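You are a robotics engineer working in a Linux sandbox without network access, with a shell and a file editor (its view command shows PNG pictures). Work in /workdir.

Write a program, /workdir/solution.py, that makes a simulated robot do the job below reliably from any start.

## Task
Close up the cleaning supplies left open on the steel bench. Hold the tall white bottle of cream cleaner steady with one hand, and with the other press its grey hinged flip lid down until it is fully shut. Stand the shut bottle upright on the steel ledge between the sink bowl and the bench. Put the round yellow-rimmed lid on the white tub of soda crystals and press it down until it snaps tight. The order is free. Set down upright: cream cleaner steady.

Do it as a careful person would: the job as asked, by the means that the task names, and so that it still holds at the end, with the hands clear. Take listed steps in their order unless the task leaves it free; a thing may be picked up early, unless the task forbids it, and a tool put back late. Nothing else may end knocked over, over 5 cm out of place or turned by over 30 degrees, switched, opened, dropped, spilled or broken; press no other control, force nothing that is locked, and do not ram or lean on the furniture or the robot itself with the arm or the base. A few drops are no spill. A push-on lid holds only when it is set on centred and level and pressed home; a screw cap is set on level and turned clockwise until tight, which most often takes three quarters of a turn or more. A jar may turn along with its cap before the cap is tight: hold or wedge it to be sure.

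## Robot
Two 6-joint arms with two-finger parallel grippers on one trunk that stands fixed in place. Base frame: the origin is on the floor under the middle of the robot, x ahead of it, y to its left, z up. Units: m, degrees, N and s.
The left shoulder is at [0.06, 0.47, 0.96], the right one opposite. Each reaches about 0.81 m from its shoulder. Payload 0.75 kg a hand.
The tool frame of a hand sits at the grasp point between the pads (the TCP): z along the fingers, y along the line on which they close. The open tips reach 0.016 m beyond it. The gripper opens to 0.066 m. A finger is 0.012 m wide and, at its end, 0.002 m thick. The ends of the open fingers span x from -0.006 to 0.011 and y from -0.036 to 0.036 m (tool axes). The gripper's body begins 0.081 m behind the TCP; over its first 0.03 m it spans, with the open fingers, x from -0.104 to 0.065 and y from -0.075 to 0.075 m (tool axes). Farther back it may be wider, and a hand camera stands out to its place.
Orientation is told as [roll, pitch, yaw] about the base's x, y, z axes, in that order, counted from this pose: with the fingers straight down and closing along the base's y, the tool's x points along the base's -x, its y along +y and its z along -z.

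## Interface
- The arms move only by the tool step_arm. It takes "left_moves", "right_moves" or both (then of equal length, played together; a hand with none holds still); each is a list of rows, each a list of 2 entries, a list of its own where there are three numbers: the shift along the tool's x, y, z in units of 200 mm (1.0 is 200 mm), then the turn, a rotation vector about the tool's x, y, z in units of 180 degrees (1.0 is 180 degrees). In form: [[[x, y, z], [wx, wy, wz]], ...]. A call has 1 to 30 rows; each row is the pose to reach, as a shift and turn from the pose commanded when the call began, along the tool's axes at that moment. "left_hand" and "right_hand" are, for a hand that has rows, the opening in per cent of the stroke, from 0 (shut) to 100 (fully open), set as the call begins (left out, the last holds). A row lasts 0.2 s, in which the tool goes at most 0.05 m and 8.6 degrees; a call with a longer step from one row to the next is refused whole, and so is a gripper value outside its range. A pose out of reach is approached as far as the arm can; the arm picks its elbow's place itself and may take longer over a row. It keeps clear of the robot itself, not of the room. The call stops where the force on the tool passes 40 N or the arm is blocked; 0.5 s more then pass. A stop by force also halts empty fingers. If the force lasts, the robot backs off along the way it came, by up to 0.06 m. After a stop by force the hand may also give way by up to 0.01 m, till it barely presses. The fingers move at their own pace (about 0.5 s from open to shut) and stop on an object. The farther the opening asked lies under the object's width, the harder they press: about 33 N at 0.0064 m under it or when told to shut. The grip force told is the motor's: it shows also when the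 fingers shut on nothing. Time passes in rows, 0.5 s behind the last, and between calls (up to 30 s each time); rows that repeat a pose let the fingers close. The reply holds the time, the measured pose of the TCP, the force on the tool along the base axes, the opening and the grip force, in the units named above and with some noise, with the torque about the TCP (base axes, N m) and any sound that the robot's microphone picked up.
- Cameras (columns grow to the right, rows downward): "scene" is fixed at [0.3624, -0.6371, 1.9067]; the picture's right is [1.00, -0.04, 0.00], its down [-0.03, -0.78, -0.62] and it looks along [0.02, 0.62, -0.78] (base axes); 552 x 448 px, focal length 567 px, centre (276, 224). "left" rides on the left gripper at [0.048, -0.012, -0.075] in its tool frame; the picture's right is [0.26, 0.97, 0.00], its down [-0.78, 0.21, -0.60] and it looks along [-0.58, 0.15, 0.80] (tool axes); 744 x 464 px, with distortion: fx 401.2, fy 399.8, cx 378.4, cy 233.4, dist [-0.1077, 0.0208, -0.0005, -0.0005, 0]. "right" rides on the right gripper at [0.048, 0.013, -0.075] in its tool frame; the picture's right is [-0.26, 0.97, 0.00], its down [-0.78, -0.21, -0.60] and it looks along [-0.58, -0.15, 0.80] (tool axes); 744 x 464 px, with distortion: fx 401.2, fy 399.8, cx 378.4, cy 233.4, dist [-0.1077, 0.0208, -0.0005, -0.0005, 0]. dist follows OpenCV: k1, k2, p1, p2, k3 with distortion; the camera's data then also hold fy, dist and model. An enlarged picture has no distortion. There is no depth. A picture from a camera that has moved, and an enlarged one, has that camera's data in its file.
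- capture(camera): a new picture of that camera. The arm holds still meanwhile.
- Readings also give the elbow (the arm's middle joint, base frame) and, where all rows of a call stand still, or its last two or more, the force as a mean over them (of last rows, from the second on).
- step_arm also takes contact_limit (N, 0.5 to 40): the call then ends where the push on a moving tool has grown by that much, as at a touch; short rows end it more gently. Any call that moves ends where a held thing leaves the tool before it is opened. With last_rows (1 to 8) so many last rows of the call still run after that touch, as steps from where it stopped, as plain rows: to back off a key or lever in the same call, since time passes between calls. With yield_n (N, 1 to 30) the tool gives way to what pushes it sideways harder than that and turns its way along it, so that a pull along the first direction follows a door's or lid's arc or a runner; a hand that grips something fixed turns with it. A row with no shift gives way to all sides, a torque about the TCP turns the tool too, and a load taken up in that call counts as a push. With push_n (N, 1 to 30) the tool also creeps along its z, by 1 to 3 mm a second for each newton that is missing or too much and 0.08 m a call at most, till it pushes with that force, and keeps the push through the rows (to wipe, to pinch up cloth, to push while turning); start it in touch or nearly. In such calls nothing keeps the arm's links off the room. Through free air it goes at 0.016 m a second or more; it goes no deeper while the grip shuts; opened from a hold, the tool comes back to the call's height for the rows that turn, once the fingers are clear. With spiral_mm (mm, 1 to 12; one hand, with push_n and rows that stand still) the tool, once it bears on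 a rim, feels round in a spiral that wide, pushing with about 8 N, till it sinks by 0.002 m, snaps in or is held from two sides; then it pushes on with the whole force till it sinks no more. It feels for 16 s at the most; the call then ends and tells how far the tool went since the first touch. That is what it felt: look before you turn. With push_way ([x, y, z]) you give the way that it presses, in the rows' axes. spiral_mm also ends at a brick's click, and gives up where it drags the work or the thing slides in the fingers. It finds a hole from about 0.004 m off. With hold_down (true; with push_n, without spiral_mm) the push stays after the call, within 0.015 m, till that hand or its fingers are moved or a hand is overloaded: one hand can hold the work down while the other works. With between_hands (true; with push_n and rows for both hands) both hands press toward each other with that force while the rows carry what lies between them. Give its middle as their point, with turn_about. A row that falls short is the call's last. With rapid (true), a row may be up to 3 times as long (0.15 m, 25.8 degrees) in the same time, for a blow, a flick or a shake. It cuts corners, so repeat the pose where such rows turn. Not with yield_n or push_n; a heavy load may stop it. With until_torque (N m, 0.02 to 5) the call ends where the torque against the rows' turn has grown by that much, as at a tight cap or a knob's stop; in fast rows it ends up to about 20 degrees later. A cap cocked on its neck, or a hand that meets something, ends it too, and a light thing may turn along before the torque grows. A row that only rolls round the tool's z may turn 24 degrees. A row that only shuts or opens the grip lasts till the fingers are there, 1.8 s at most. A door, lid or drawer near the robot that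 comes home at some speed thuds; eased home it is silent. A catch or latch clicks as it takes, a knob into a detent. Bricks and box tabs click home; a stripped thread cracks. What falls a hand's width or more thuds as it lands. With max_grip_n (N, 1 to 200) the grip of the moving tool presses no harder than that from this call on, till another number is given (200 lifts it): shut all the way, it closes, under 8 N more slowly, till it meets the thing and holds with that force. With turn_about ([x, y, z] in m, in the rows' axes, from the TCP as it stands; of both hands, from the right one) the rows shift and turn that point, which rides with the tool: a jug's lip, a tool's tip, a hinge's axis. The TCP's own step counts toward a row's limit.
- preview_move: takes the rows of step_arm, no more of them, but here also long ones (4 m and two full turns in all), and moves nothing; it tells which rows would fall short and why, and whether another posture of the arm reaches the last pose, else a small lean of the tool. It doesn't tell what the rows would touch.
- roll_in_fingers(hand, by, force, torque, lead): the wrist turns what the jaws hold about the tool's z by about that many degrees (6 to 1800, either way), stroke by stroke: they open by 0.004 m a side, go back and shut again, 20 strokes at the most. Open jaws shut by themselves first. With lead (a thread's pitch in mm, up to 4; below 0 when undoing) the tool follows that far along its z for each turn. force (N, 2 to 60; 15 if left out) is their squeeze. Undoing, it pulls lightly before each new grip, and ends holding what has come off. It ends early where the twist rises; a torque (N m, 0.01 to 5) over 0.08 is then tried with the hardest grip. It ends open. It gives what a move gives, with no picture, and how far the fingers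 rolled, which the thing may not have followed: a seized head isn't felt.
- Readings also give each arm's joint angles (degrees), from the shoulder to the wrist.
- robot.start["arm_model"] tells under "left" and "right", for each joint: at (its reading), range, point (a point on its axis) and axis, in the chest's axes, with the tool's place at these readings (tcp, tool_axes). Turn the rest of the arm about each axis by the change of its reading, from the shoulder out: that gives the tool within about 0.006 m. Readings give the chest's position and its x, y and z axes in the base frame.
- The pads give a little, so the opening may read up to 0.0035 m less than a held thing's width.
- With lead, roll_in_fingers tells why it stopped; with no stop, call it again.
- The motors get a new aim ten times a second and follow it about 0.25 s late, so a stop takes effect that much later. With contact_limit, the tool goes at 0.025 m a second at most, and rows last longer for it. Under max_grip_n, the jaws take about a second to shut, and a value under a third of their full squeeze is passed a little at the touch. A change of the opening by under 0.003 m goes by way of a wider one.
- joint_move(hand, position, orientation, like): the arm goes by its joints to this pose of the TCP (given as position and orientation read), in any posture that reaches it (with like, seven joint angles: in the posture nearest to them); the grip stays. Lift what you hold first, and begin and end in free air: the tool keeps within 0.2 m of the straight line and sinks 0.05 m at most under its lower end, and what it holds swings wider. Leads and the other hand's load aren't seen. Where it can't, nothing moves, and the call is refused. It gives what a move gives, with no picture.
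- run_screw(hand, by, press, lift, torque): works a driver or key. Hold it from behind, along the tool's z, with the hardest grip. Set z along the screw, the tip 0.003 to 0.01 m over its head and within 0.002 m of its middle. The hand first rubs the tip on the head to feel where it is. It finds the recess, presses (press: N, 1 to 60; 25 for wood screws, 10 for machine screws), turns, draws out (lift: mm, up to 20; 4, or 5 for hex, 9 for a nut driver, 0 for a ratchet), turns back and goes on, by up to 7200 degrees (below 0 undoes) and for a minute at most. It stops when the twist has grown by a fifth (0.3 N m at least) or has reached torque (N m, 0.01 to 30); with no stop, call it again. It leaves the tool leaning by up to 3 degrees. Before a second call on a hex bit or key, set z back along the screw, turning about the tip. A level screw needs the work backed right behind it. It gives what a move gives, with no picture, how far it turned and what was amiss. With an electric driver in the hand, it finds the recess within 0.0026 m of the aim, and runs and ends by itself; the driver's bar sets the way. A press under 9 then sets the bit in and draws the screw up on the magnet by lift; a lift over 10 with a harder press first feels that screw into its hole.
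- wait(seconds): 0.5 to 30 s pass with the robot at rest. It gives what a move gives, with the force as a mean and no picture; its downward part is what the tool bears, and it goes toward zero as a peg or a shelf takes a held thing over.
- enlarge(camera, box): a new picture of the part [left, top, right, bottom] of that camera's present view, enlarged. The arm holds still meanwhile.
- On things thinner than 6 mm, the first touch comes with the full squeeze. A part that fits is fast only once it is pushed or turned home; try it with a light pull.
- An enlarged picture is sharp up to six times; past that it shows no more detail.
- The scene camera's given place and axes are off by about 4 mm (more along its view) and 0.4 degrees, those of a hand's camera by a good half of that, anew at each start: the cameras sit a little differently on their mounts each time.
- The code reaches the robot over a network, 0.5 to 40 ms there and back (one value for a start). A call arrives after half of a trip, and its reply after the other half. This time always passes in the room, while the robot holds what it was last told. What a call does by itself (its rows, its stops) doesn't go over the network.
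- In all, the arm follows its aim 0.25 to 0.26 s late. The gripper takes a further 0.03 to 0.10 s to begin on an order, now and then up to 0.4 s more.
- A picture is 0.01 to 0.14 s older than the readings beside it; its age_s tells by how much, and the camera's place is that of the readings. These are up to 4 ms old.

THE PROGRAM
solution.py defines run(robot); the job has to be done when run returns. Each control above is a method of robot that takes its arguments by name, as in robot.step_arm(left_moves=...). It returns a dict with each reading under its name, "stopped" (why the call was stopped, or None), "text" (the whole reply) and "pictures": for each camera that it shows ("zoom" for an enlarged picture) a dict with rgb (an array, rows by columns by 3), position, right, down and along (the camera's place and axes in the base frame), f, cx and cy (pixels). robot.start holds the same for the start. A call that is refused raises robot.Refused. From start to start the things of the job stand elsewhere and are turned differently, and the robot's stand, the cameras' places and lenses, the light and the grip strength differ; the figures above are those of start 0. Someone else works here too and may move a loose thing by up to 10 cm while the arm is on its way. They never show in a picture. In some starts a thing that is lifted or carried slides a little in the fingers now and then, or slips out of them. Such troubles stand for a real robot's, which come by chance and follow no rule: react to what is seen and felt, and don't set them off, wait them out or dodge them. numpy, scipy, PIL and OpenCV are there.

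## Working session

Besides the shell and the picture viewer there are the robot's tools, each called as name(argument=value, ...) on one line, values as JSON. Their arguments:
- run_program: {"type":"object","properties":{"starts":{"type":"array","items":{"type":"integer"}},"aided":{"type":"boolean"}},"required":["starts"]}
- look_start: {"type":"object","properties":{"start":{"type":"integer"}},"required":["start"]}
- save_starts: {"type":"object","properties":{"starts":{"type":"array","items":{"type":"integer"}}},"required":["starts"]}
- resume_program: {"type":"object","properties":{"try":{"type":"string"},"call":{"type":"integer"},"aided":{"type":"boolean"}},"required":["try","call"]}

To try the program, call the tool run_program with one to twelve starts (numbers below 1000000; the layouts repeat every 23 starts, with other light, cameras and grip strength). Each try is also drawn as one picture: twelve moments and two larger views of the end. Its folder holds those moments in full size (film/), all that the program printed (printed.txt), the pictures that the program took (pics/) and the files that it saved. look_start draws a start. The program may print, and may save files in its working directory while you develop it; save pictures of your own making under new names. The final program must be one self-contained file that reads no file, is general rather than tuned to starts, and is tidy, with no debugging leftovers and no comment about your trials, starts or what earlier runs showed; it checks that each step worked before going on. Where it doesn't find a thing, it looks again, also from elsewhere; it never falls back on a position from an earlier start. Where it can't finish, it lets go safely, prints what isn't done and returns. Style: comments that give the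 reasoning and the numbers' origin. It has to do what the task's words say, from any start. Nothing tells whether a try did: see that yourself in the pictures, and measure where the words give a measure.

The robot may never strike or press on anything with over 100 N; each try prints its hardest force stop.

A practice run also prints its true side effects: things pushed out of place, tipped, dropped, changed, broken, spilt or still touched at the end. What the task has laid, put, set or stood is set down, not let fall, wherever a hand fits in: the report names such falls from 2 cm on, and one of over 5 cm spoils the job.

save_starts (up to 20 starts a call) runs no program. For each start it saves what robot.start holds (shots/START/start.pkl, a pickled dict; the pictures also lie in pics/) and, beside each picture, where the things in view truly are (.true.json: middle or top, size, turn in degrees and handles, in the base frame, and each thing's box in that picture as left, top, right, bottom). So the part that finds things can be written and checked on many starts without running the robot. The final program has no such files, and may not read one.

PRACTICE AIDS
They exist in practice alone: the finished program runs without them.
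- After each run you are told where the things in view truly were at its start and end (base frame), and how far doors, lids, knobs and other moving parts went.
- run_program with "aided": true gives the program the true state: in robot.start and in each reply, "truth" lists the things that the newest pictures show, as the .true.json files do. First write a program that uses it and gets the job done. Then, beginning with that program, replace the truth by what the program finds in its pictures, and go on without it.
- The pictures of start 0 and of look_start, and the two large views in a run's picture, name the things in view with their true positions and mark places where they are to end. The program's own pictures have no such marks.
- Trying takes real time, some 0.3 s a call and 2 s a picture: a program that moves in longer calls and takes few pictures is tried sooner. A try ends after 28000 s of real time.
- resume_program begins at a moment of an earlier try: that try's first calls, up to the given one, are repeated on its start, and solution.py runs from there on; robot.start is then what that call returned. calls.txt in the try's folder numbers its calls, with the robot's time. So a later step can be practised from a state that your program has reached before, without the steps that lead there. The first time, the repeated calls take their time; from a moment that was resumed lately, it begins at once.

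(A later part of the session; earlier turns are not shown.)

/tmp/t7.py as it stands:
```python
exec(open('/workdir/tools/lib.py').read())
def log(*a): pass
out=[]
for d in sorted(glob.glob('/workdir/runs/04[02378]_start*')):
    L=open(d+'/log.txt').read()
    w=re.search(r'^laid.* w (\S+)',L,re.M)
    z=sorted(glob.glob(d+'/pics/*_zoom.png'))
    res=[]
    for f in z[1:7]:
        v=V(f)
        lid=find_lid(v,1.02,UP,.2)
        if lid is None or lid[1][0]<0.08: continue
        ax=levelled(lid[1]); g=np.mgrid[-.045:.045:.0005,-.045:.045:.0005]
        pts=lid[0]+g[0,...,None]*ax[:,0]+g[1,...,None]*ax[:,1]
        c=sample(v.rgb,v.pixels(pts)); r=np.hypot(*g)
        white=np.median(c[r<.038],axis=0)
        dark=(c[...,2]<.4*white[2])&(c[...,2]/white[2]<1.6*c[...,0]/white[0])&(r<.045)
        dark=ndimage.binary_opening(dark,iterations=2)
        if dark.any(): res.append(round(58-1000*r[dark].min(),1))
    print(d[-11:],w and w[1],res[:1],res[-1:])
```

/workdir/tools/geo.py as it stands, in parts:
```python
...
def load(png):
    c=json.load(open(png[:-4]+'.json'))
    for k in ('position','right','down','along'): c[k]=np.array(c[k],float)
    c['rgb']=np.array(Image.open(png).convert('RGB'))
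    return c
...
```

```bash
cd /workdir && cat src/c_view.py src/d_lid.py src/f_tub.py
```

```text
# ---------------------------------------------------------------- pictures

class View:
    """A picture with its camera: from points to pixels and from pixels to rays."""

    def __init__(self, picture):
        self.rgb = np.asarray(picture["rgb"], np.float32)
        self.eye = np.array(picture["position"], float)
        self.axes = np.array([picture["right"], picture["down"], picture["along"]], float).T
        self.focal = np.array([picture["f"], picture.get("fy") or picture["f"]], float)
        self.centre = np.array([picture["cx"], picture["cy"]], float) - 0.5
        dist = picture.get("dist")
        self.dist = np.zeros(5) if dist is None else np.array(dist, float)
        self.size = np.array(self.rgb.shape[1::-1])

    def bend(self, xy):
        k1, k2, p1, p2, k3 = self.dist
        x, y = xy[..., 0], xy[..., 1]
        r2 = np.minimum(x * x + y * y, 3.0)
        scale = 1 + r2 * (k1 + r2 * (k2 + r2 * k3))
        return np.stack([x * scale + 2 * p1 * x * y + p2 * (r2 + 2 * x * x),
                         y * scale + p1 * (r2 + 2 * y * y) + 2 * p2 * x * y], -1)

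    def pixels(self, points):
        local = (np.asarray(points) - self.eye) @ self.axes
        return self.bend(local[..., :2] / np.maximum(local[..., 2:], 1e-3)) * self.focal + self.centre

    def rays(self, pixels):
        bent = (np.asarray(pixels, float) - self.centre) / self.focal
        xy = bent.copy()
        for _ in range(12 if self.dist.any() else 0):
            xy += bent - self.bend(xy)
        return np.concatenate([xy, np.ones_like(xy[..., :1])], -1) @ self.axes.T

    def on_plane(self, pixels, point, normal=UP):
        rays = self.rays(pixels)
        return self.eye + rays * (((point - self.eye) @ normal) / (rays @ normal))[..., None]

    def turn(self, rotation, about):
        """Corrects the camera's pose by a turn about a point."""
        self.eye, self.axes = about + rotation @ (self.eye - about), rotation @ self.axes

    def inside(self, pixels, margin=1):
        return np.all((pixels >= margin) & (pixels <= self.size - 1 - margin), -1)


def sample(image, pixels):
    """The image's values at pixels given as an array of any shape."""
    flat = np.asarray(pixels, np.float32).reshape(-1, 2)
    count = len(flat)
    flat = np.concatenate([flat, np.zeros((-count % 256, 2), np.float32)]).reshape(-1, 256, 2)
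    values = cv2.remap(image, flat[..., 0], flat[..., 1], cv2.INTER_LINEAR, borderMode=cv2.BORDER_REPLICATE)
    return values.reshape(-1, *image.shape[2:])[:count].reshape(pixels.shape[:-1] + image.shape[2:])


def ring(centre, radius, angles, normal=UP):
    axes = levelled(normal)
    spokes = np.cos(angles)[:, None] * axes[:, 0] + np.sin(angles)[:, None] * axes[:, 1]
    return centre + np.multiply.outer(radius, spokes)


# The three edges that outline an open finger's end in its own camera, for the finger on +y
# (tool axes, m; fitted to the hand pictures): the tip, the far inner edge, the near outer edge.
FINGER_EDGES = np.array([[[-0.0015, 0.0330, 0.0161], [0.0081, 0.0330, 0.0161]],
                         [[-0.0015, 0.0330, 0.0161], [-0.0142, 0.0365, -0.0199]],
                         [[0.0081, 0.0359, 0.0161], [0.0124, 0.0443, -0.0045]]])


def mount_shift(view, p, axes):
    """Where the camera truly sits on its hand, from the outline of the open fingers.

    Returns the shift from its told place (tool axes), or None if the fingers don't stand out."""
    edges = np.concatenate([FINGER_EDGES, FINGER_EDGES * [1, -1, 1]])
    shares = np.linspace(0.12, 0.88, 14)[:, None]
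    points = edges[:, None, 0] + shares * (edges[:, 1] - edges[:, 0])[:, None]
    light = cv2.GaussianBlur(np.log(view.rgb.mean(2) + 8), (0, 0), 0.8)

    def seen(points, shift):
        return view.pixels(p + (points - shift) @ axes.T)

    pixels = seen(points, 0)
    along = unit(pixels[:, -1] - pixels[:, 0])
    out = np.stack([-along[:, 1], along[:, 0]], 1)
    middles = np.repeat(seen(np.array([[0.002, 0.037, 0.003], [0.002, -0.037, 0.003]]), 0), 3, 0)
    out = (out * np.sign(np.sum(out * (pixels[:, 7] - middles), 1))[:, None])[:, None]
    # The mounts are off by about 2 mm: search three times that.
    grid = np.mgrid[-6:6.1:0.5, -5:5.1:0.5, -8:8.1:2].reshape(3, -1).T / 1000
    pixels = seen(points[:, ::2], grid[:, None, None])
    step = sample(light, pixels + 2 * out) - sample(light, pixels - 2 * out)
    shift = grid[np.argmax(np.clip(step, -0.1, 0.25).sum((1, 2)))]
    offsets = np.arange(-4, 4.01, 0.25)
    for _ in range(2):
        pixels = seen(points, shift)
        across = sample(view.rgb.mean(2), pixels[:, :, None] + offsets[:, None] * out[:, None])
        slope = ndimage.gaussian_filter1d(across, 3, axis=2, order=1)
        found = pixels + offsets[slope.argmax(2)][..., None] * out
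        good = slope.max(2) > 0.7
        if good[:3].sum() < 20 or good[3:].sum() < 20:
            return None
        fit = least_squares(lambda mm: np.r_[np.sum((seen(points, mm / 1000) - found) * out, 2)[good], 0.3 * mm],
                            shift * 1000, loss="cauchy", f_scale=0.7)
        shift = fit.x / 1000
    return shift if np.median(np.abs(fit.fun[:-3])) < 0.6 else None


# ---------------------------------------------------------------- the tub's lid in pictures

LID_RADIUS = 0.058
LABEL_OVER_SKIRT = 0.0075                           # the pictures give the label's plane
TOP_OVER_LABEL = 0.0025
BAND_RADII = (0.0483, 0.0421)                       # the label's blue band, outside and inside


def band_outlines(view):
    """Runs of pixels where blue meets yellow. Glare pales both, so weaker colours are tried too."""
    red, green, blue = np.moveaxis(view.rgb, 2, 0)
    for strength in (1.0, 0.5, 0.2):
        yellow = ((red > (1 + 0.7 * strength) * blue + 15) & (green > (1 + 0.35 * strength) * blue + 10)
                  & (red > 0.95 * green) & (green > 0.55 * red))
        navy = (blue > (1 + 0.4 * strength) * red + 10) & (blue > (1 + 0.15 * strength) * green)
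        border = navy & ndimage.binary_dilation(yellow, iterations=3)
        groups, count = ndimage.label(ndimage.binary_dilation(border, iterations=3))
        sizes = np.bincount(groups[border], minlength=count + 1)
        for group in np.argsort(-sizes)[:3]:
            if sizes[group] >= 40:
                yield np.argwhere(border & (groups == group))[::sizes[group] // 200 + 1, ::-1].astype(float)


def band_edges(view, centre, normal, reach):
    """Pixels on the outer and the inner edge of the blue band, near where a pose puts them."""
    angles = np.linspace(0, 2 * np.pi, 120, endpoint=False)
    edges = []
    for radius, outward in zip(BAND_RADII, (1, -1)):
        pixels = view.pixels(ring(centre, radius + outward * np.linspace(-reach, reach, 31), angles, normal))
        colour = sample(view.rgb, pixels)
        dark, bright = colour[:4].mean(0), colour[-4:].mean(0)
        good = view.inside(pixels).all(0) & (dark[:, 2] > dark[:, 0] + 15) & (bright[:, 0] > dark[:, 0] + 25)
        rise = np.maximum(bright[:, 0] - dark[:, 0], 1)
        at = np.clip(np.sum(np.clip((bright[:, 0] - colour[..., 0]) / rise, 0, 1), 0) - 0.5, 0, 29.99)
        k, spoke = at.astype(int), np.arange(len(angles))
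        edge = pixels[k, spoke] + (at - k)[:, None] * (pixels[k + 1, spoke] - pixels[k, spoke])
        edges.append(edge[good])
    return edges


def fit_rings(view, edges, radii, centre, normal, spread, noise):
    """The pose of concentric circles from edge pixels; `spread` (rad) is the doubt in `normal`."""
    rays = view.rays(np.concatenate(edges))
    radius = np.concatenate([np.full(len(e), r) for e, r in zip(edges, radii)])
    axes = levelled(normal)

    def pose(x):
        return centre + x[:3] / 1000, unit(normal + (x[3] * axes[:, 0] + x[4] * axes[:, 1]) / 100)

    def misses(x):
        middle, n = pose(x)
        spokes = view.eye + rays * (((middle - view.eye) @ n) / (rays @ n))[:, None] - middle
        return np.linalg.norm(spokes, axis=1) - radius

    def misfit(x):
        # Stray pixels count less and less with their distance; the doubt in the normal does not.
        miss = misses(x) / noise
        return np.r_[miss * np.sqrt(2 / (1 + np.hypot(1, miss))), x[3:] / 100 / spread]

    x = least_squares(misfit, np.zeros(5)).x
    return (*pose(x), np.abs(misses(x)))


def find_lid(view, height, normal=UP, spread=0.1):
    """Middle and normal of the lid's label, or None. `height` is only a first guess at its z."""
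    best = None
    for pixels in band_outlines(view):
        # A circle through the outline; its size tells how far off the lid truly is.
        flat = view.on_plane(pixels, height * UP)[:, :2]
        a, b, c = np.linalg.lstsq(np.c_[2 * flat, np.ones(len(flat))], np.sum(flat ** 2, 1), rcond=None)[0]
        size = np.sqrt(max(c + a * a + b * b, 1e-6)) / BAND_RADII[0]
        if not 0.4 < size < 2.5:
            continue
        centre = view.eye + (np.array([a, b, height]) - view.eye) / size
        centre, tilted, _ = fit_rings(view, [pixels], [BAND_RADII[0] - 0.0005], centre, normal, spread / 4, 0.001)
        for reach in (0.003, 0.0025, 0.0022):
            edges = band_edges(view, centre, tilted, reach)
            if min(map(len, edges)) < 25:
                break
            centre, tilted, miss = fit_rings(view, edges, BAND_RADII, centre, tilted, spread, 0.0002)
        else:
            fitting = int(np.sum(miss < 0.0004))
            if fitting > 60 and (best is None or fitting > best[2]):
                best = (centre, tilted, fitting)
            if fitting > 200:                       # of 240 points on the two edges
                break
    return best


def hide_lid(view, centre, normal):
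    """Blanks the lid out of the picture: its blue band could pass for a stripe of the tub."""
    angles = np.linspace(0, 2 * np.pi, 40)
    outline = np.concatenate([ring(centre + z * normal, LID_RADIUS, angles, normal)
                              for z in (TOP_OVER_LABEL, -LABEL_OVER_SKIRT)])
    cv2.fillConvexPoly(view.rgb, cv2.convexHull(np.int32(view.pixels(outline))), (np.nan,) * 3)


# ---------------------------------------------------------------- the tub in pictures

# Measured in enlarged pictures: the rim shows as a thin bright line, with a blue stripe under it.
TUB_HEIGHT = 0.107
RIM_RADIUS = 0.0541
STRIPE = (0.0531, 0.0132)                           # its radius, and how far it lies under the rim
FOOT_STRIPE = (0.0458, 0.1035)                      # the same for the blue stripe at the foot
TUB_REGION = np.array([0.45, -0.12, 0.995])         # the rim is looked for within 0.25 m of this


def spot_tubs(view, middle, reach, step, covered=False):
    """Likely middles of the tub's rim within `reach` of `middle`, as (score, place), best first.
    When the lid may cover the rim, the stripes count for more."""
    pixel = np.linalg.norm(middle - view.eye) / view.focal[0]
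    soft = np.log(cv2.GaussianBlur(view.rgb, (0, 0), max(0.5, 0.4 * step / pixel)) + 8)
    count, margin = int(reach / step), int(0.07 / step)
    grid = np.moveaxis(np.mgrid[-count - margin:count + margin + 1, -count - margin:count + margin + 1], 0, 2)
    flat = middle[:2] + step * grid
    width = max(0.002, 1.3 * pixel)

    def evidence(image, circle, angles, contrast):
        """For every middle: on what share of a circle `contrast(inside, on, outside)` reaches 1."""
        pixels = view.pixels(np.dstack([flat, np.full(flat.shape[:2], middle[2] - circle[1])]))
        above = np.where(view.inside(pixels), sample(image, pixels), np.nan)
        total = 0
        for angle in angles:
            spots = np.rint(np.outer(circle[0] + width * np.array([-1, 0, 1]), heading(angle)[:2]) / step)
            values = [above[i:i + 2 * count + 1, j:j + 2 * count + 1] for i, j in spots.astype(int) + margin]
            total += np.nan_to_num(np.clip(contrast(*values), 0, 1))
        return total / len(angles)

    blue, facing = soft[..., 2] - soft[..., 0], bearing(view.eye - middle) + np.linspace(-1.1, 1.1, 22)
    stripe = evidence(blue, STRIPE, facing, lambda inner, on, outer: (on - np.maximum(inner, outer)) / 0.08)
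    rim = evidence(soft.mean(2), (RIM_RADIUS, 0), np.linspace(0, 2 * np.pi, 48, endpoint=False),
                   lambda inner, on, outer: (on - np.minimum(inner, outer)) / 0.15)
    if covered:
        foot = evidence(blue, FOOT_STRIPE, facing, lambda inner, on, outer: (on - outer) / 0.25)
        score = 0.4 * rim + 0.3 * stripe + 0.3 * foot
    else:
        score = 0.6 * rim + 0.4 * ndimage.maximum_filter(stripe, 3)
    score = ndimage.gaussian_filter(score, 0.6)
    peaks = np.argwhere(score == ndimage.maximum_filter(score, int(0.04 / step)))
    peaks = sorted(peaks, key=lambda at: -score[tuple(at)])[:3]
    return [(score[tuple(at)], middle + step * np.r_[at - count, 0]) for at in peaks]


def fit_tub(view, middle, spread):
    """Middle and normal of the open tub's rim from a rough place, or None. `spread` (rad) is the
    doubt in the camera's tilt, and so in the rim's distance and size."""
    pixel = np.linalg.norm(middle - view.eye) / view.focal[0]
    light = np.log(cv2.GaussianBlur(view.rgb.mean(2), (0, 0), 0.6) + 8)
    angles, normal = np.linspace(0, 2 * np.pi, 150, endpoint=False), UP
    for reach in (0.003 + 0.03 * spread, 0.0025, 0.0015):
        radii = RIM_RADIUS + np.arange(-reach - 0.002, reach + 0.002, 0.0001)
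        pixels = view.pixels(ring(middle, radii, angles, normal))
        profile = sample(light, pixels)
        # A line, not a step: brighter than what lies on either side.
        lift = profile[20:-20] - np.maximum(profile[8:-32], profile[32:-8])
        step = profile[20:-20] - np.minimum(profile[8:-32], profile[32:-8])
        strength = np.sqrt(np.maximum(lift, 0) * np.maximum(step, 0))
        found = pixels[20 + strength.argmax(0), np.arange(len(angles))]
        good = (strength.max(0) > 0.03) & view.inside(found)
        if good.sum() < 50:
            return None
        middle, normal, miss = fit_rings(view, [found[good]], [RIM_RADIUS], middle, normal, spread, 0.0003)
    fits = np.sum(miss < max(0.0005, pixel)) > 75 and np.arccos(normal[2]) < 0.02 + 1.5 * spread
    return (middle, normal) if fits else None
```

```bash
cd /workdir && cat tools/lib.py tools/sum.py; cat src/g_bench.py; cat runs/048_start97/log.txt | head -60; cat > /tmp/t8.py <<'E'
import json,glob
for s in range(23):
    T=json.load(open(glob.glob(f'/workdir/shots/{s}/pics/*scene.true.json')[0]))
    T=T if isinstance(T,list) else T.get('things',T)
    d={t['name']:t for t in T}
    if s==0: print({k:{a:b for a,b in v.items() if a!='box'} for k,v in d.items()})
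E
python /tmp/t8.py
```

```text
import glob,sys,re,ast,time
sys.path.insert(0,'/workdir/tools')
from geo import load,truth as truth_of
for f in sorted(glob.glob('/workdir/src/[a-w]_*.py')): exec(open(f).read())
np.set_printoptions(precision=4,suppress=True,linewidth=200)
def V(f): return View(load(f))
def save(name,ims,cols):
    h=max(i.shape[0] for i in ims); w=max(i.shape[1] for i in ims)
    rows=(len(ims)+cols-1)//cols; W=np.zeros((rows*h,cols*w,3),np.uint8)
    for k,i in enumerate(ims):
        i=np.clip(i,0,255).astype(np.uint8)
        if i.ndim==2: i=np.dstack([i]*3)
        W[k//cols*h:k//cols*h+i.shape[0],k%cols*w:k%cols*w+i.shape[1]]=i
    cv2.imwrite(name,W[...,::-1])
def dots(im,px,col=(255,0,0),r=1):
    for p in np.reshape(px,(-1,2)): cv2.circle(im,(int(round(p[0]*16)),int(round(p[1]*16))),r*16,col,-1,cv2.LINE_AA,4)
import sys,glob,re
for d in sorted(glob.glob(f'/workdir/runs/{sys.argv[1]}_*'),key=lambda d:int(d.split('start')[1])):
    f=glob.glob(d+'/**/log.txt',recursive=True)
    L=open(f[0]).read().splitlines() if f else []
    n=lambda k:sum(l.startswith(k) for l in L)
    w=[re.search(r' w (\S+)',l)[1] for l in L if l.startswith(('lifted','laid'))]
    print(d.split('/')[-1],'search',n('search'),'collar',n('  collar'),'bring',n('bring'),'shoves',n('shoved'),'drags',n('dragged'),'press',n('press '),'inset',*[l[6:] for l in L if l.startswith('inset')],'w',*w,*[k for k in('thud','click','snap') if any(k in l for l in L)])
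    for l in L:
        if l.startswith(('TROUBLE','!!')): print('     ',l[:200])
# ---------------------------------------------------------------- the bench and the ledge in pictures

# The fitted furniture, measured once. Where the robot stands in front of it is found anew.
BENCH_TOP = 0.888
LEDGE_TOP = 0.880
LEDGE_FROM_FRONT = 0.355                            # its middle, from the front edge of the bench
LEDGE_TO_BOWL = 0.075                               # from its middle to the bowl, on the left
LEDGE_TO_JOINT = 0.110                              # and to the joint with the bench, on the right
STRIP = 0.002                                       # the pitch at which lines are searched for


def strips(view, origin, along, length, width):
    """Log brightness on a level patch: rows run along `along`, and follow each other leftward."""
    across, ahead = np.mgrid[0:width:STRIP, 0:length:2 * STRIP]
    pixels = view.pixels(origin + ahead[..., None] * along + across[..., None] * np.cross(UP, along))
    light = sample(np.log(cv2.GaussianBlur(view.rgb.mean(2), (0, 0), 0.6) + 8), pixels)
    return np.where(view.inside(pixels), ndimage.uniform_filter1d(light, 3, axis=1), np.nan)


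def rises(light, rows):
    """How much brighter it is so many rows on than so many rows back."""
    rise = np.roll(light, -rows, 0) - np.roll(light, rows, 0)
    rise[:rows] = rise[-rows:] = np.nan
    return rise


def find_edge(view, y, slant):
    """The x of the bench's front edge at this y, or None. The edge runs within `slant` (rad) of
    the base's y."""
    scores, nearest = [], 0.18
    for angle in np.arange(-slant, slant + 1e-6, 0.006):
        along = np.cross(heading(angle), UP)
        light = strips(view, np.array([nearest, y, BENCH_TOP]) - 0.25 * along, along, 0.5, 0.34)
        # The steel is brighter than the cupboard under it, and has no lines of its own for 0.11 m.
        rise = np.minimum(np.fmax(rises(light, 2), 2 * (light - np.roll(light, 2, 0))), rises(light, 6) + 0.05)
        share = np.nan_to_num(np.clip(rise / 0.25, 0, 1)).mean(1)
        lines = np.nan_to_num(np.clip(np.abs(rises(light, 1)) / 0.25, 0, 1)).mean(1)
        scores.append([share[k] - lines[k + 5:k + 55].max() for k in range(len(lines) - 40)])
    score = np.max(scores, axis=0)
    # Marks on the steel score under 0.12. The robot's own table may score more, but it ends
    # nearer, so the farthest edge is the one.
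    edges = np.flatnonzero((score > 0.22) & (score == ndimage.maximum_filter1d(score, 19)))
    log("edges", nearest + STRIP * edges, score[edges])  #dbg
    return nearest + STRIP * edges[-1] if len(edges) else None


def find_ledge(view, front, slant):
    """The middle of the ledge, from the bowl's edge and the joint on either side of it; or None."""
    best = (0.1, None)
    for angle in np.arange(-slant, slant + 1e-6, 0.006):
        along = heading(angle)
        origin = np.array([front + 0.03, -0.05, LEDGE_TOP + 0.003])
        light = strips(view, origin, along, 0.5, 0.6)
        bowl = np.nan_to_num(np.clip(-rises(light, 2)[:, 25:] / 0.15, 0, 1))
        groove = np.minimum(np.roll(light, 2, 0), np.roll(light, -2, 0)) - light
        joint = np.nan_to_num(np.clip(groove / 0.06, 0, 1))
        bowl, joint = (ndimage.maximum_filter1d(share - ndimage.median_filter(share, 21), 5)
                       for share in (bowl.mean(1), joint.mean(1)))
        rows = np.arange(round(LEDGE_TO_JOINT / STRIP), len(bowl) - round(LEDGE_TO_BOWL / STRIP))
        score = np.sqrt(np.maximum(bowl[rows + round(LEDGE_TO_BOWL / STRIP)], 0)
                        * np.maximum(joint[rows - round(LEDGE_TO_JOINT / STRIP)], 0))
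        row = rows[score.argmax()]
        if score.max() > max(best[0], 1.4 * score[np.abs(rows - row) > 10].max()):
            # The ledge runs along the base's x: take its y where it was seen best, near the front.
            y = (origin + 0.2 * along + row * STRIP * np.cross(UP, along))[1]
            best = (score.max(), np.array([front + LEDGE_FROM_FRONT, y, LEDGE_TOP]))
    return best[1]


edges [0.33] [0.5035]
ledge [0.685 0.308 0.88 ]
  spot 1.25 [0.4311 0.0469 1.1491]
  match 4.49
search -52 [0.4104 0.0699 1.1581]
  spot 1.29 [0.413  0.0433 1.1453]
  spot 0.93 [0.4412 0.0054 1.1333]
  match 4.08
  collar left [0.396  0.0658 1.1524] in tool [-29.2 -14.3 158.5]
  spot 1.33 [0.4009 0.0729 1.1686]
  spot 1.21 [0.4263 0.1096 1.1642]
  match 4.25
  collar right [0.3947 0.0616 1.1721] in tool [-47.8  -0.8 150.2]
  spot 1.25 [0.3997 0.0626 1.1663]
  spot 1.23 [0.4152 0.0827 1.1649]
  spot 0.9 [0.5863 0.2565 1.1373]
  spot 0.78 [0.46   0.1548 1.1555]
  match 4.25
  collar right [0.3987 0.0599 1.1686] in tool [ 3.3 -4.2 61.6]
  spot 1.12 [0.4142 0.08   1.1629]
  spot 0.95 [0.3893 0.0534 1.1688]
  spot 0.82 [0.4297 0.1059 1.1598]
  spot 0.79 [0.4525 0.1326 1.1566]
  match 2.6
  spot 1.4 [0.4069 0.0717 1.1633]
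  spot 0.98 [0.5914 0.2975 1.1312]
  spot 0.95 [0.5147 0.2006 1.1468]
  spot 0.89 [0.4204 0.0957 1.1601]
  match 4.08
  collar right [0.399  0.0593 1.1687] in tool [ 4.2  6.6 62.5]
  match 4.48
  collar left [0.3881 0.0583 1.1572] in tool [-3.1 -9.7 60.1]
  spot 1.29 [0.4014 0.0393 1.1532]
  spot 0.77 [0.4146 0.0122 1.1499]
  match 4.07
  collar left [0.3881 0.059  1.1551] in tool [ -1.5 -21.5  60.4]
hinge 52.0 open 50.0 1.38 dip 20.0
  match 4.74
  collar left [0.3875 0.0567 1.1594] in tool [-1.8 -1.1 21.1]
grip left [0.3826 0.0627 1.1631] c-p [-5.  4. 18.] F [ 6. -6. -0.] w 0.0328 q [-51.  -5. 101.  -3.  14.   5.]  
swept right [0.3896 0.0456 1.2087] c-p [-6. -8. 26.] F [12. 17.  9.] w 0.0003 q [57. 13. 69.  1. 27. -1.]  heard: click
pressed right [0.3888 0.0432 1.2085] c-p [-3. -7. 18.] F [ 9. 13.  8.] w 0.0003 q [57. 12. 71.  2. 25. -2.]  heard: click 1.9
carry left [0.3824 0.0619 1.1811] c-p [-7.  8. 39.] F [  2.  -0. -16.] w 0.0306 q [-52.  -5.  98.  -1.  17.   3.]   18
carry left [0.3765 0.3052 1.1874] c-p [-5.  4. 11.] F [11. -9.  3.] w 0.0234 q [-27. -37. 124.  -1.  22.   2.]   24
TROUBLE close_bottle: Trouble('the bottle slipped out of the fingers')
  spot 0.88 [ 0.5009 -0.2777  1.062 ]
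  spot 0.8 [ 0.5219 -0.1145  1.0941]
  spot 0.8 [ 0.3952 -0.0807  1.1207]
  match 3.17
search -52 [ 0.3882 -0.0773  1.124 ]
  spot 0.78 [ 0.4953 -0.1483  1.1122]
  match 2.6
  spot 1.07 [0.4788 0.0027 1.1926]
  spot 0.85 [ 0.5048 -0.1434  1.1082]
  spot 0.81 [ 0.444  -0.1854  1.1077]
  match 2.6
  spot 0.82 [ 0.4818 -0.1561  1.115 ]
  spot 0.79 [ 0.4376 -0.2272  1.108 ]
  match 3.15
  collar left [ 0.4239 -0.2091  1.1124] in tool [-59.5 -18.1 299.8]
{'cream cleaner bottle': {'name': 'cream cleaner bottle', 'centre': [0.472, -0.05, 1.036], 'size': [0.083, 0.057, 0.296], 'yaw': -175.0, 'tilt': 0, 'foot_top_z': [0.888, 1.184]}, 'cream cleaner flip lid': {'name': 'cream cleaner flip lid', 'centre': [0.48, -0.059, 1.193], 'handles': [[0.475, -0.053, 1.205]], 'moves': 'turns', 'axis': [0.74, 0.68, 0.0], 'pivot': [0.482, -0.061, 1.175], 'now': 50.0, 'shut_open': [0.0, 165.0]}, 'sink ledge': {'name': 'sink ledge', 'top': [0.69, 0.245, 0.88], 'size': [0.14, 0.54], 'yaw': -90.0}, 'soda crystals tub': {'name': 'soda crystals tub', 'centre': [0.53, -0.15, 0.942], 'size': [0.11, 0.11, 0.107], 'yaw': -90.0, 'tilt': 0, 'foot_top_z': [0.888, 0.995]}, 'lid': {'name': 'lid', 'centre': [0.47, -0.28, 0.893], 'size': [0.118, 0.118, 0.01], 'yaw': -90.0, 'tilt': 0, 'foot_top_z': [0.888, 0.897]}, 'teaspoon': {'name': 'teaspoon', 'centre': [0.63, -0.585, 0.895], 'size': [0.14, 0.029, 0.014], 'yaw': -88.0, 'tilt': 0, 'foot_top_z': [0.888, 0.902], 'handles': [[0.629, -0.566, 0.895]]}}
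```

```bash
cd /workdir && cat > /tmp/t8.py <<'E'
import json,glob
for s in range(23):
    T=json.load(open(glob.glob(f'/workdir/shots/{s}/pics/*scene.true.json')[0]))
    T=T if isinstance(T,list) else T.get('things',T)
    d={t['name']:t for t in T}
    try:
        l=d['sink ledge']['top']; b=d['cream cleaner bottle']['centre']; t=d['soda crystals tub']['centre']
        f=l[0]-.355; j=l[1]-.11
        print(s,'front %.3f joint %.3f'%(f,j),'bottle x-f %.3f y-j %.3f'%(b[0]-f,b[1]-j),'tub x-f %.3f y-j %.3f'%(t[0]-f,t[1]-j),[ (k,round(v['centre'][0]-f,2),round(v['centre'][1]-j,2)) for k,v in d.items() if k not in('sink ledge','cream cleaner bottle','soda crystals tub','lid','cream cleaner flip lid') and 'centre' in v])
    except KeyError as e: print(s,e)
E
python /tmp/t8.py; ls runs/048_start97 runs/048_start97/film
```

```text
0 front 0.335 joint 0.135 bottle x-f 0.137 y-j -0.185 tub x-f 0.195 y-j -0.285 [('teaspoon', 0.3, -0.72)]
1 front 0.235 joint 0.135 bottle x-f 0.125 y-j -0.103 tub x-f 0.154 y-j -0.238 [('dish brush', 0.34, -0.61), ('teaspoon', 0.3, -0.72)]
2 front 0.285 joint 0.135 bottle x-f 0.156 y-j -0.116 tub x-f 0.064 y-j -0.270 [('teaspoon', 0.29, -0.72), ('dish brush', 0.34, -0.61)]
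3 front 0.235 joint 0.185 bottle x-f 0.181 y-j -0.096 tub x-f 0.135 y-j -0.247 [('teaspoon', 0.3, -0.72), ('dish brush', 0.34, -0.61), ('cereal bowl', 0.35, -0.86)]
4 front 0.235 joint 0.135 bottle x-f 0.165 y-j -0.114 tub x-f 0.124 y-j -0.269 [('teaspoon', 0.3, -0.72), ('dish brush', 0.34, -0.61)]
5 front 0.335 joint 0.185 bottle x-f 0.061 y-j -0.117 tub x-f 0.078 y-j -0.277 [('teaspoon', 0.3, -0.72)]
6 front 0.285 joint 0.085 bottle x-f 0.132 y-j -0.098 tub x-f 0.110 y-j -0.228 [('dish brush', 0.34, -0.61), ('teaspoon', 0.29, -0.72)]
7 front 0.335 joint 0.085 bottle x-f 0.150 y-j -0.046 tub x-f 0.177 y-j -0.246 []
8 front 0.335 joint 0.135 bottle x-f 0.191 y-j -0.091 tub x-f 0.129 y-j -0.255 [('teaspoon', 0.3, -0.72)]
9 front 0.285 joint 0.135 bottle x-f 0.116 y-j -0.039 tub x-f 0.126 y-j -0.263 [('teaspoon', 0.29, -0.72), ('dish brush', 0.34, -0.61)]
10 front 0.285 joint 0.135 bottle x-f 0.203 y-j -0.099 tub x-f 0.159 y-j -0.249 [('teaspoon', 0.29, -0.72), ('dish brush', 0.34, -0.61)]
11 front 0.335 joint 0.085 bottle x-f 0.066 y-j -0.043 tub x-f 0.125 y-j -0.240 []
12 'sink ledge'
13 front 0.235 joint 0.185 bottle x-f 0.184 y-j -0.071 tub x-f 0.137 y-j -0.260 [('teaspoon', 0.3, -0.72), ('dish brush', 0.34, -0.61), ('cereal bowl', 0.35, -0.86)]
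14 front 0.285 joint 0.135 bottle x-f 0.063 y-j -0.048 tub x-f 0.186 y-j -0.191 [('teaspoon', 0.29, -0.72), ('dish brush', 0.34, -0.61)]
15 front 0.285 joint 0.185 bottle x-f 0.104 y-j -0.093 tub x-f 0.067 y-j -0.272 [('teaspoon', 0.29, -0.72), ('dish brush', 0.34, -0.61)]
16 front 0.235 joint 0.185 bottle x-f 0.169 y-j -0.126 tub x-f 0.155 y-j -0.238 [('teaspoon', 0.3, -0.72), ('dish brush', 0.34, -0.61), ('cereal bowl', 0.35, -0.86)]
17 front 0.335 joint 0.085 bottle x-f 0.097 y-j -0.154 tub x-f 0.136 y-j -0.286 []
18 front 0.235 joint 0.135 bottle x-f 0.255 y-j -0.059 tub x-f 0.127 y-j -0.279 [('teaspoon', 0.3, -0.72), ('dish brush', 0.34, -0.61)]
19 front 0.285 joint 0.135 bottle x-f 0.228 y-j -0.050 tub x-f 0.102 y-j -0.243 [('teaspoon', 0.29, -0.72), ('dish brush', 0.34, -0.61)]
20 front 0.285 joint 0.185 bottle x-f 0.090 y-j -0.212 tub x-f 0.195 y-j -0.265 [('teaspoon', 0.29, -0.72), ('dish brush', 0.34, -0.61)]
21 front 0.285 joint 0.085 bottle x-f 0.065 y-j -0.086 tub x-f 0.137 y-j -0.264 [('dish brush', 0.34, -0.61), ('teaspoon', 0.29, -0.72)]
22 'sink ledge'
runs/048_start97:
calls.txt
film
film.png
log.txt
pics
printed.txt
solution.py

runs/048_start97/film:
00_0s.png
01_18s.png
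02_44s.png
03_65s.png
04_84s.png
05_109s.png
06_146s.png
07_174s.png
08_208s.png
09_255s.png
10_300s.png
11_346s.png
```

View /workdir/start0/pics/000_scene.png

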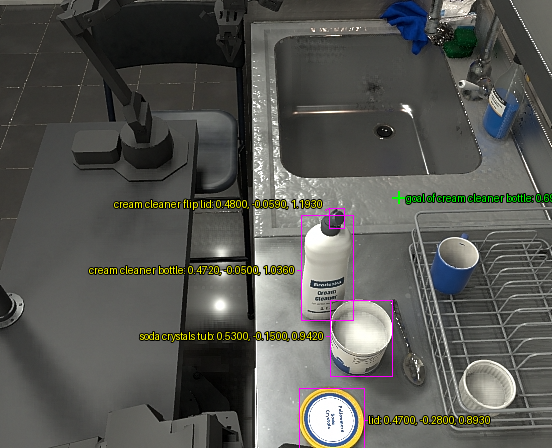

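```bash
cd /workdir && grep -v "spot\|match\|sight" runs/048_start95/log.txt | sed -n '/^edges/,$p' | tail -n 48 | cut -c1-220; python /tmp/t7.py
```

```text
hinge -52.0 open 50.0 1.61 dip 24.0
  collar left [0.3676 0.0766 1.1553] in tool [-0.8 -1.8 21.6]
grip left [0.3648 0.0811 1.1595] c-p [ 0. -1.  8.] F [-3.  8. -1.] w 0.0333 q [-52. -10. 107.  -0.  12.   1.]  
swept right [0.3516 0.0671 1.2138] c-p [-2.  1.  1.] F [ 4.  4. 10.] w 0.0002 q [62. 15. 64. -1. 35.  0.]  heard: click
pressed right [0.3502 0.0652 1.2139] c-p [-5. -7. 18.] F [11. 18. 12.] w 0.0002 q [62. 14. 66. -1. 33.  1.]  heard: click 1.1
carry left [0.3644 0.0812 1.1754] c-p [-7.  7. 38.] F [  3.  -3. -16.] w 0.0333 q [-52. -10. 104.   1.  16.  -1.]   16
carry left [0.3603 0.3021 1.1793] c-p [-6.  4. 15.] F [12. -7. -0.] w 0.0328 q [-29. -39. 126.  -0.  22.   1.]   20
carry left [0.585  0.3015 1.1789] c-p [ 1.  2. 19.] F [-17.   6. -14.] w 0.0328 q [-18.   1.  92.  -0.  17.   0.]   19
down left [0.5861 0.3026 1.1513] c-p [-1.  1.  2.] F [ 6. -3.  9.] w 0.0331 q [-18.   1.  98.  -0.   9.   0.]   1.1395
  collar left [0.5943 0.2989 1.1456] in tool [ 7.1  0.4 66.6]
  collar left [0.5928 0.2976 1.1462] in tool [ 11.  -12.8  66.4]
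stands [ 3. -2. -9.] [-0.0038 -0.0121  0.9999] 0.0
tub 0.89 (array([ 0.3678, -0.0536,  0.9865]), array([-0.0072, -0.0084,  0.9999]))
  lid [ 0.3658 -0.2215  0.897 ] [-0.3 -3.1] 204
edges [0.232 0.234] [0.544 0.544]
inset 132
  lid [ 0.3654 -0.2221  0.8964] [-0.  -2.1] 240
shoved right [ 0.3159 -0.2218  0.9105] c-p [-0.  1. 10.] F [10. 11. -1.] w 0.0398 q [ 50.  -0. 122. -14.  47.  59.]  heard: click [-109.   -0.   -0.]
  lid [ 0.2522 -0.2239  0.8963] [-0.5 -3.3] 187
edges [0.232] [0.3707]
inset 18
  lid [ 0.2502 -0.2286  0.8889] [3.7 1.2] 214
  lid [ 0.2508 -0.2261  0.8889] [3.6 1.7] 176
at rim right [ 0.1992 -0.2137  0.8914] c-p [2. 1. 8.] F [-4. 11. -9.] w 0.0356 q [ 99.  18. 133. -63.  80.  60.]  heard: click [-0.7  0.1  0.1]
pinched right [ 0.2003 -0.2131  0.8936] c-p [1. 1. 5.] F [-3.  6. -4.] w 0.0115 q [ 98.  18. 133. -64.  80.  60.]  heard: click
lifted right [ 0.2736 -0.2256  1.0508] c-p [ 1. -1. 12.] F [-1. -0. -9.] w 0.0037 q [ 86.  -1. 132. -83.  93.  40.]  heard: click
  watch: lid (array([-41.7,   8. ,  56. ]), array([ 7. , -1.6]), 215)
  watch: lid (array([-41.6,   8.5,  56. ]), array([ 7. , -1.6]), 214)
  gap 46.8 miss [-15.    3.7   0. ]
  watch: lid (array([-27.2,   4.4,  34.9]), array([ 6.9, -1.4]), 214)
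  gap 25.8 miss [-0.7 -0.4  0. ]
  watch: lid (array([-26. ,   4.6,  23.2]), array([ 6.9, -1.3]), 214)
  gap 14.0 miss [ 0.5 -0.2  0. ]
laid right [ 0.3041 -0.0451  1.0029] c-p [-1.  0. -2.] F [1. 2. 8.] w 0.0029 q [ 84.  33.  91. -85.  91.  31.]  heard: click
  watch: lid None
TROUBLE close_tub: Trouble('the lid does not lie on the tub')
  watch: lid None
tub 0.9 (array([ 0.3679, -0.0531,  0.987 ]), array([-0.0074, -0.0099,  0.9999]))
TROUBLE close_tub: Trouble("the tub's lid is not to be seen on the bench")
  watch: lid None
tub 0.9 (array([ 0.3679, -0.0532,  0.9868]), array([-0.0074, -0.0096,  0.9999]))
TROUBLE close_tub: Trouble("the tub's lid is not to be seen on the bench")
  watch: lid None
tub 0.9 (array([ 0.3678, -0.0532,  0.9868]), array([-0.0075, -0.0096,  0.9999]))
TROUBLE close_tub: Trouble("the tub's lid is not to be seen on the bench")
  watch: lid None
tub 0.9 (array([ 0.3679, -0.0533,  0.9867]), array([-0.0078, -0.0095,  0.9999]))
TROUBLE close_tub: Trouble("the tub's lid is not to be seen on the bench")
040_start40 0.0052 [np.float64(20.4)] [np.float64(20.0)]
040_start41 0.0051 [np.float64(20.0)] [np.float64(20.5)]
040_start42 0.0054 [np.float64(22.5)] [np.float64(22.5)]
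040_start43 0.0055 [np.float64(20.3)] [np.float64(20.5)]
040_start44 0.0061 [np.float64(19.2)] [np.float64(19.4)]
040_start45 0.0042 [np.float64(27.5)] [np.float64(27.0)]
040_start46 0.0045 [np.float64(24.9)] [np.float64(24.9)]
040_start47 0.0055 [np.float64(21.7)] [np.float64(21.7)]
040_start48 0.0056 [np.float64(22.9)] [np.float64(22.8)]
040_start49 0.0057 [np.float64(21.3)] [np.float64(21.3)]
040_start50 0.0057 [np.float64(20.5)] [np.float64(20.5)]
040_start51 0.0046 [np.float64(26.7)] [np.float64(26.7)]
042_start52 0.0057 [np.float64(22.0)] [np.float64(22.0)]
042_start53 0.0055 [np.float64(22.1)] [np.float64(22.1)]
042_start54 0.0055 [np.float64(20.0)] [np.float64(20.0)]
042_start55 0.0057 [np.float64(21.4)] [np.float64(21.3)]
042_start56 0.0054 [np.float64(22.7)] [np.float64(22.7)]
042_start57 0.0055 [np.float64(20.8)] [np.float64(20.9)]
042_start58 0.0057 [np.float64(21.5)] [np.float64(21.5)]
042_start59 0.0059 [np.float64(25.1)] [np.float64(24.9)]
042_start60 0.0052 [np.float64(20.0)] [np.float64(20.0)]
042_start61 0.0059 [np.float64(23.7)] [np.float64(23.5)]
042_start62 0.0056 [np.float64(18.6)] [np.float64(18.6)]
042_start63 0.005 [np.float64(24.6)] [np.float64(24.4)]
043_start54 0.0056 [np.float64(22.0)] [np.float64(21.0)]
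043_start59 0.0056 [np.float64(23.9)] [np.float64(23.8)]
043_start64 0.0056 [np.float64(21.5)] [np.float64(21.5)]
043_start65 0.0053 [np.float64(22.0)] [np.float64(21.9)]
043_start66 0.0057 [np.float64(22.5)] [np.float64(22.5)]
043_start67 0.0059 [np.float64(21.3)] [np.float64(21.2)]
043_start68 0.0059 [np.float64(23.0)] [np.float64(23.0)]
043_start69 0.0053 [np.float64(21.5)] [np.float64(21.7)]
043_start70 0.0057 [np.float64(22.6)] [np.float64(22.6)]
043_start71 0.0057 [np.float64(21.0)] [np.float64(21.0)]
043_start72 0.0056 [np.float64(19.7)] [np.float64(19.8)]
043_start73 0.0052 [np.float64(23.0)] [np.float64(23.4)]
047_start74 0.0058 [np.float64(22.0)] [np.float64(22.0)]
047_start75 0.0058 [np.float64(21.5)] [np.float64(21.5)]
047_start76 0.0053 [np.float64(21.0)] [np.float64(21.0)]
047_start77 0.0056 [np.float64(21.3)] [np.float64(21.3)]
047_start78 0.0057 [np.float64(22.0)] [np.float64(21.9)]
047_start79 0.0055 [np.float64(22.6)] [np.float64(22.4)]
047_start80 0.0056 [np.float64(20.4)] [np.float64(20.4)]
047_start81 0.0052 [np.float64(20.0)] [np.float64(20.1)]
047_start82 0.0054 [np.float64(21.7)] [np.float64(21.6)]
047_start83 0.0054 [np.float64(22.5)] [np.float64(22.5)]
047_start84 0.0049 [np.float64(22.6)] [np.float64(22.5)]
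047_start85 0.0052 [np.float64(22.2)] [np.float64(22.1)]
048_start86 0.0053 [np.float64(21.9)] [np.float64(21.9)]
048_start87 0.0058 [np.float64(21.5)] [np.float64(21.5)]
048_start88 0.0055 [np.float64(20.2)] [np.float64(20.3)]
048_start89 0.0054 [np.float64(20.4)] [np.float64(20.8)]
048_start90 0.0056 [np.float64(20.7)] [np.float64(20.5)]
048_start91 0.0057 [np.float64(19.5)] [np.float64(19.5)]
048_start92 0.0052 [np.float64(26.8)] [np.float64(26.7)]
048_start93 0.0058 [np.float64(22.3)] [np.float64(22.3)]
048_start94 0.0055 [np.float64(22.5)] [np.float64(22.5)]
048_start95 0.0029 [np.float64(35.8)] [np.float64(35.8)]
048_start96 0.0053 [np.float64(21.0)] [np.float64(21.0)]
048_start97 0.0048 [np.float64(24.3)] [np.float64(24.4)]
```

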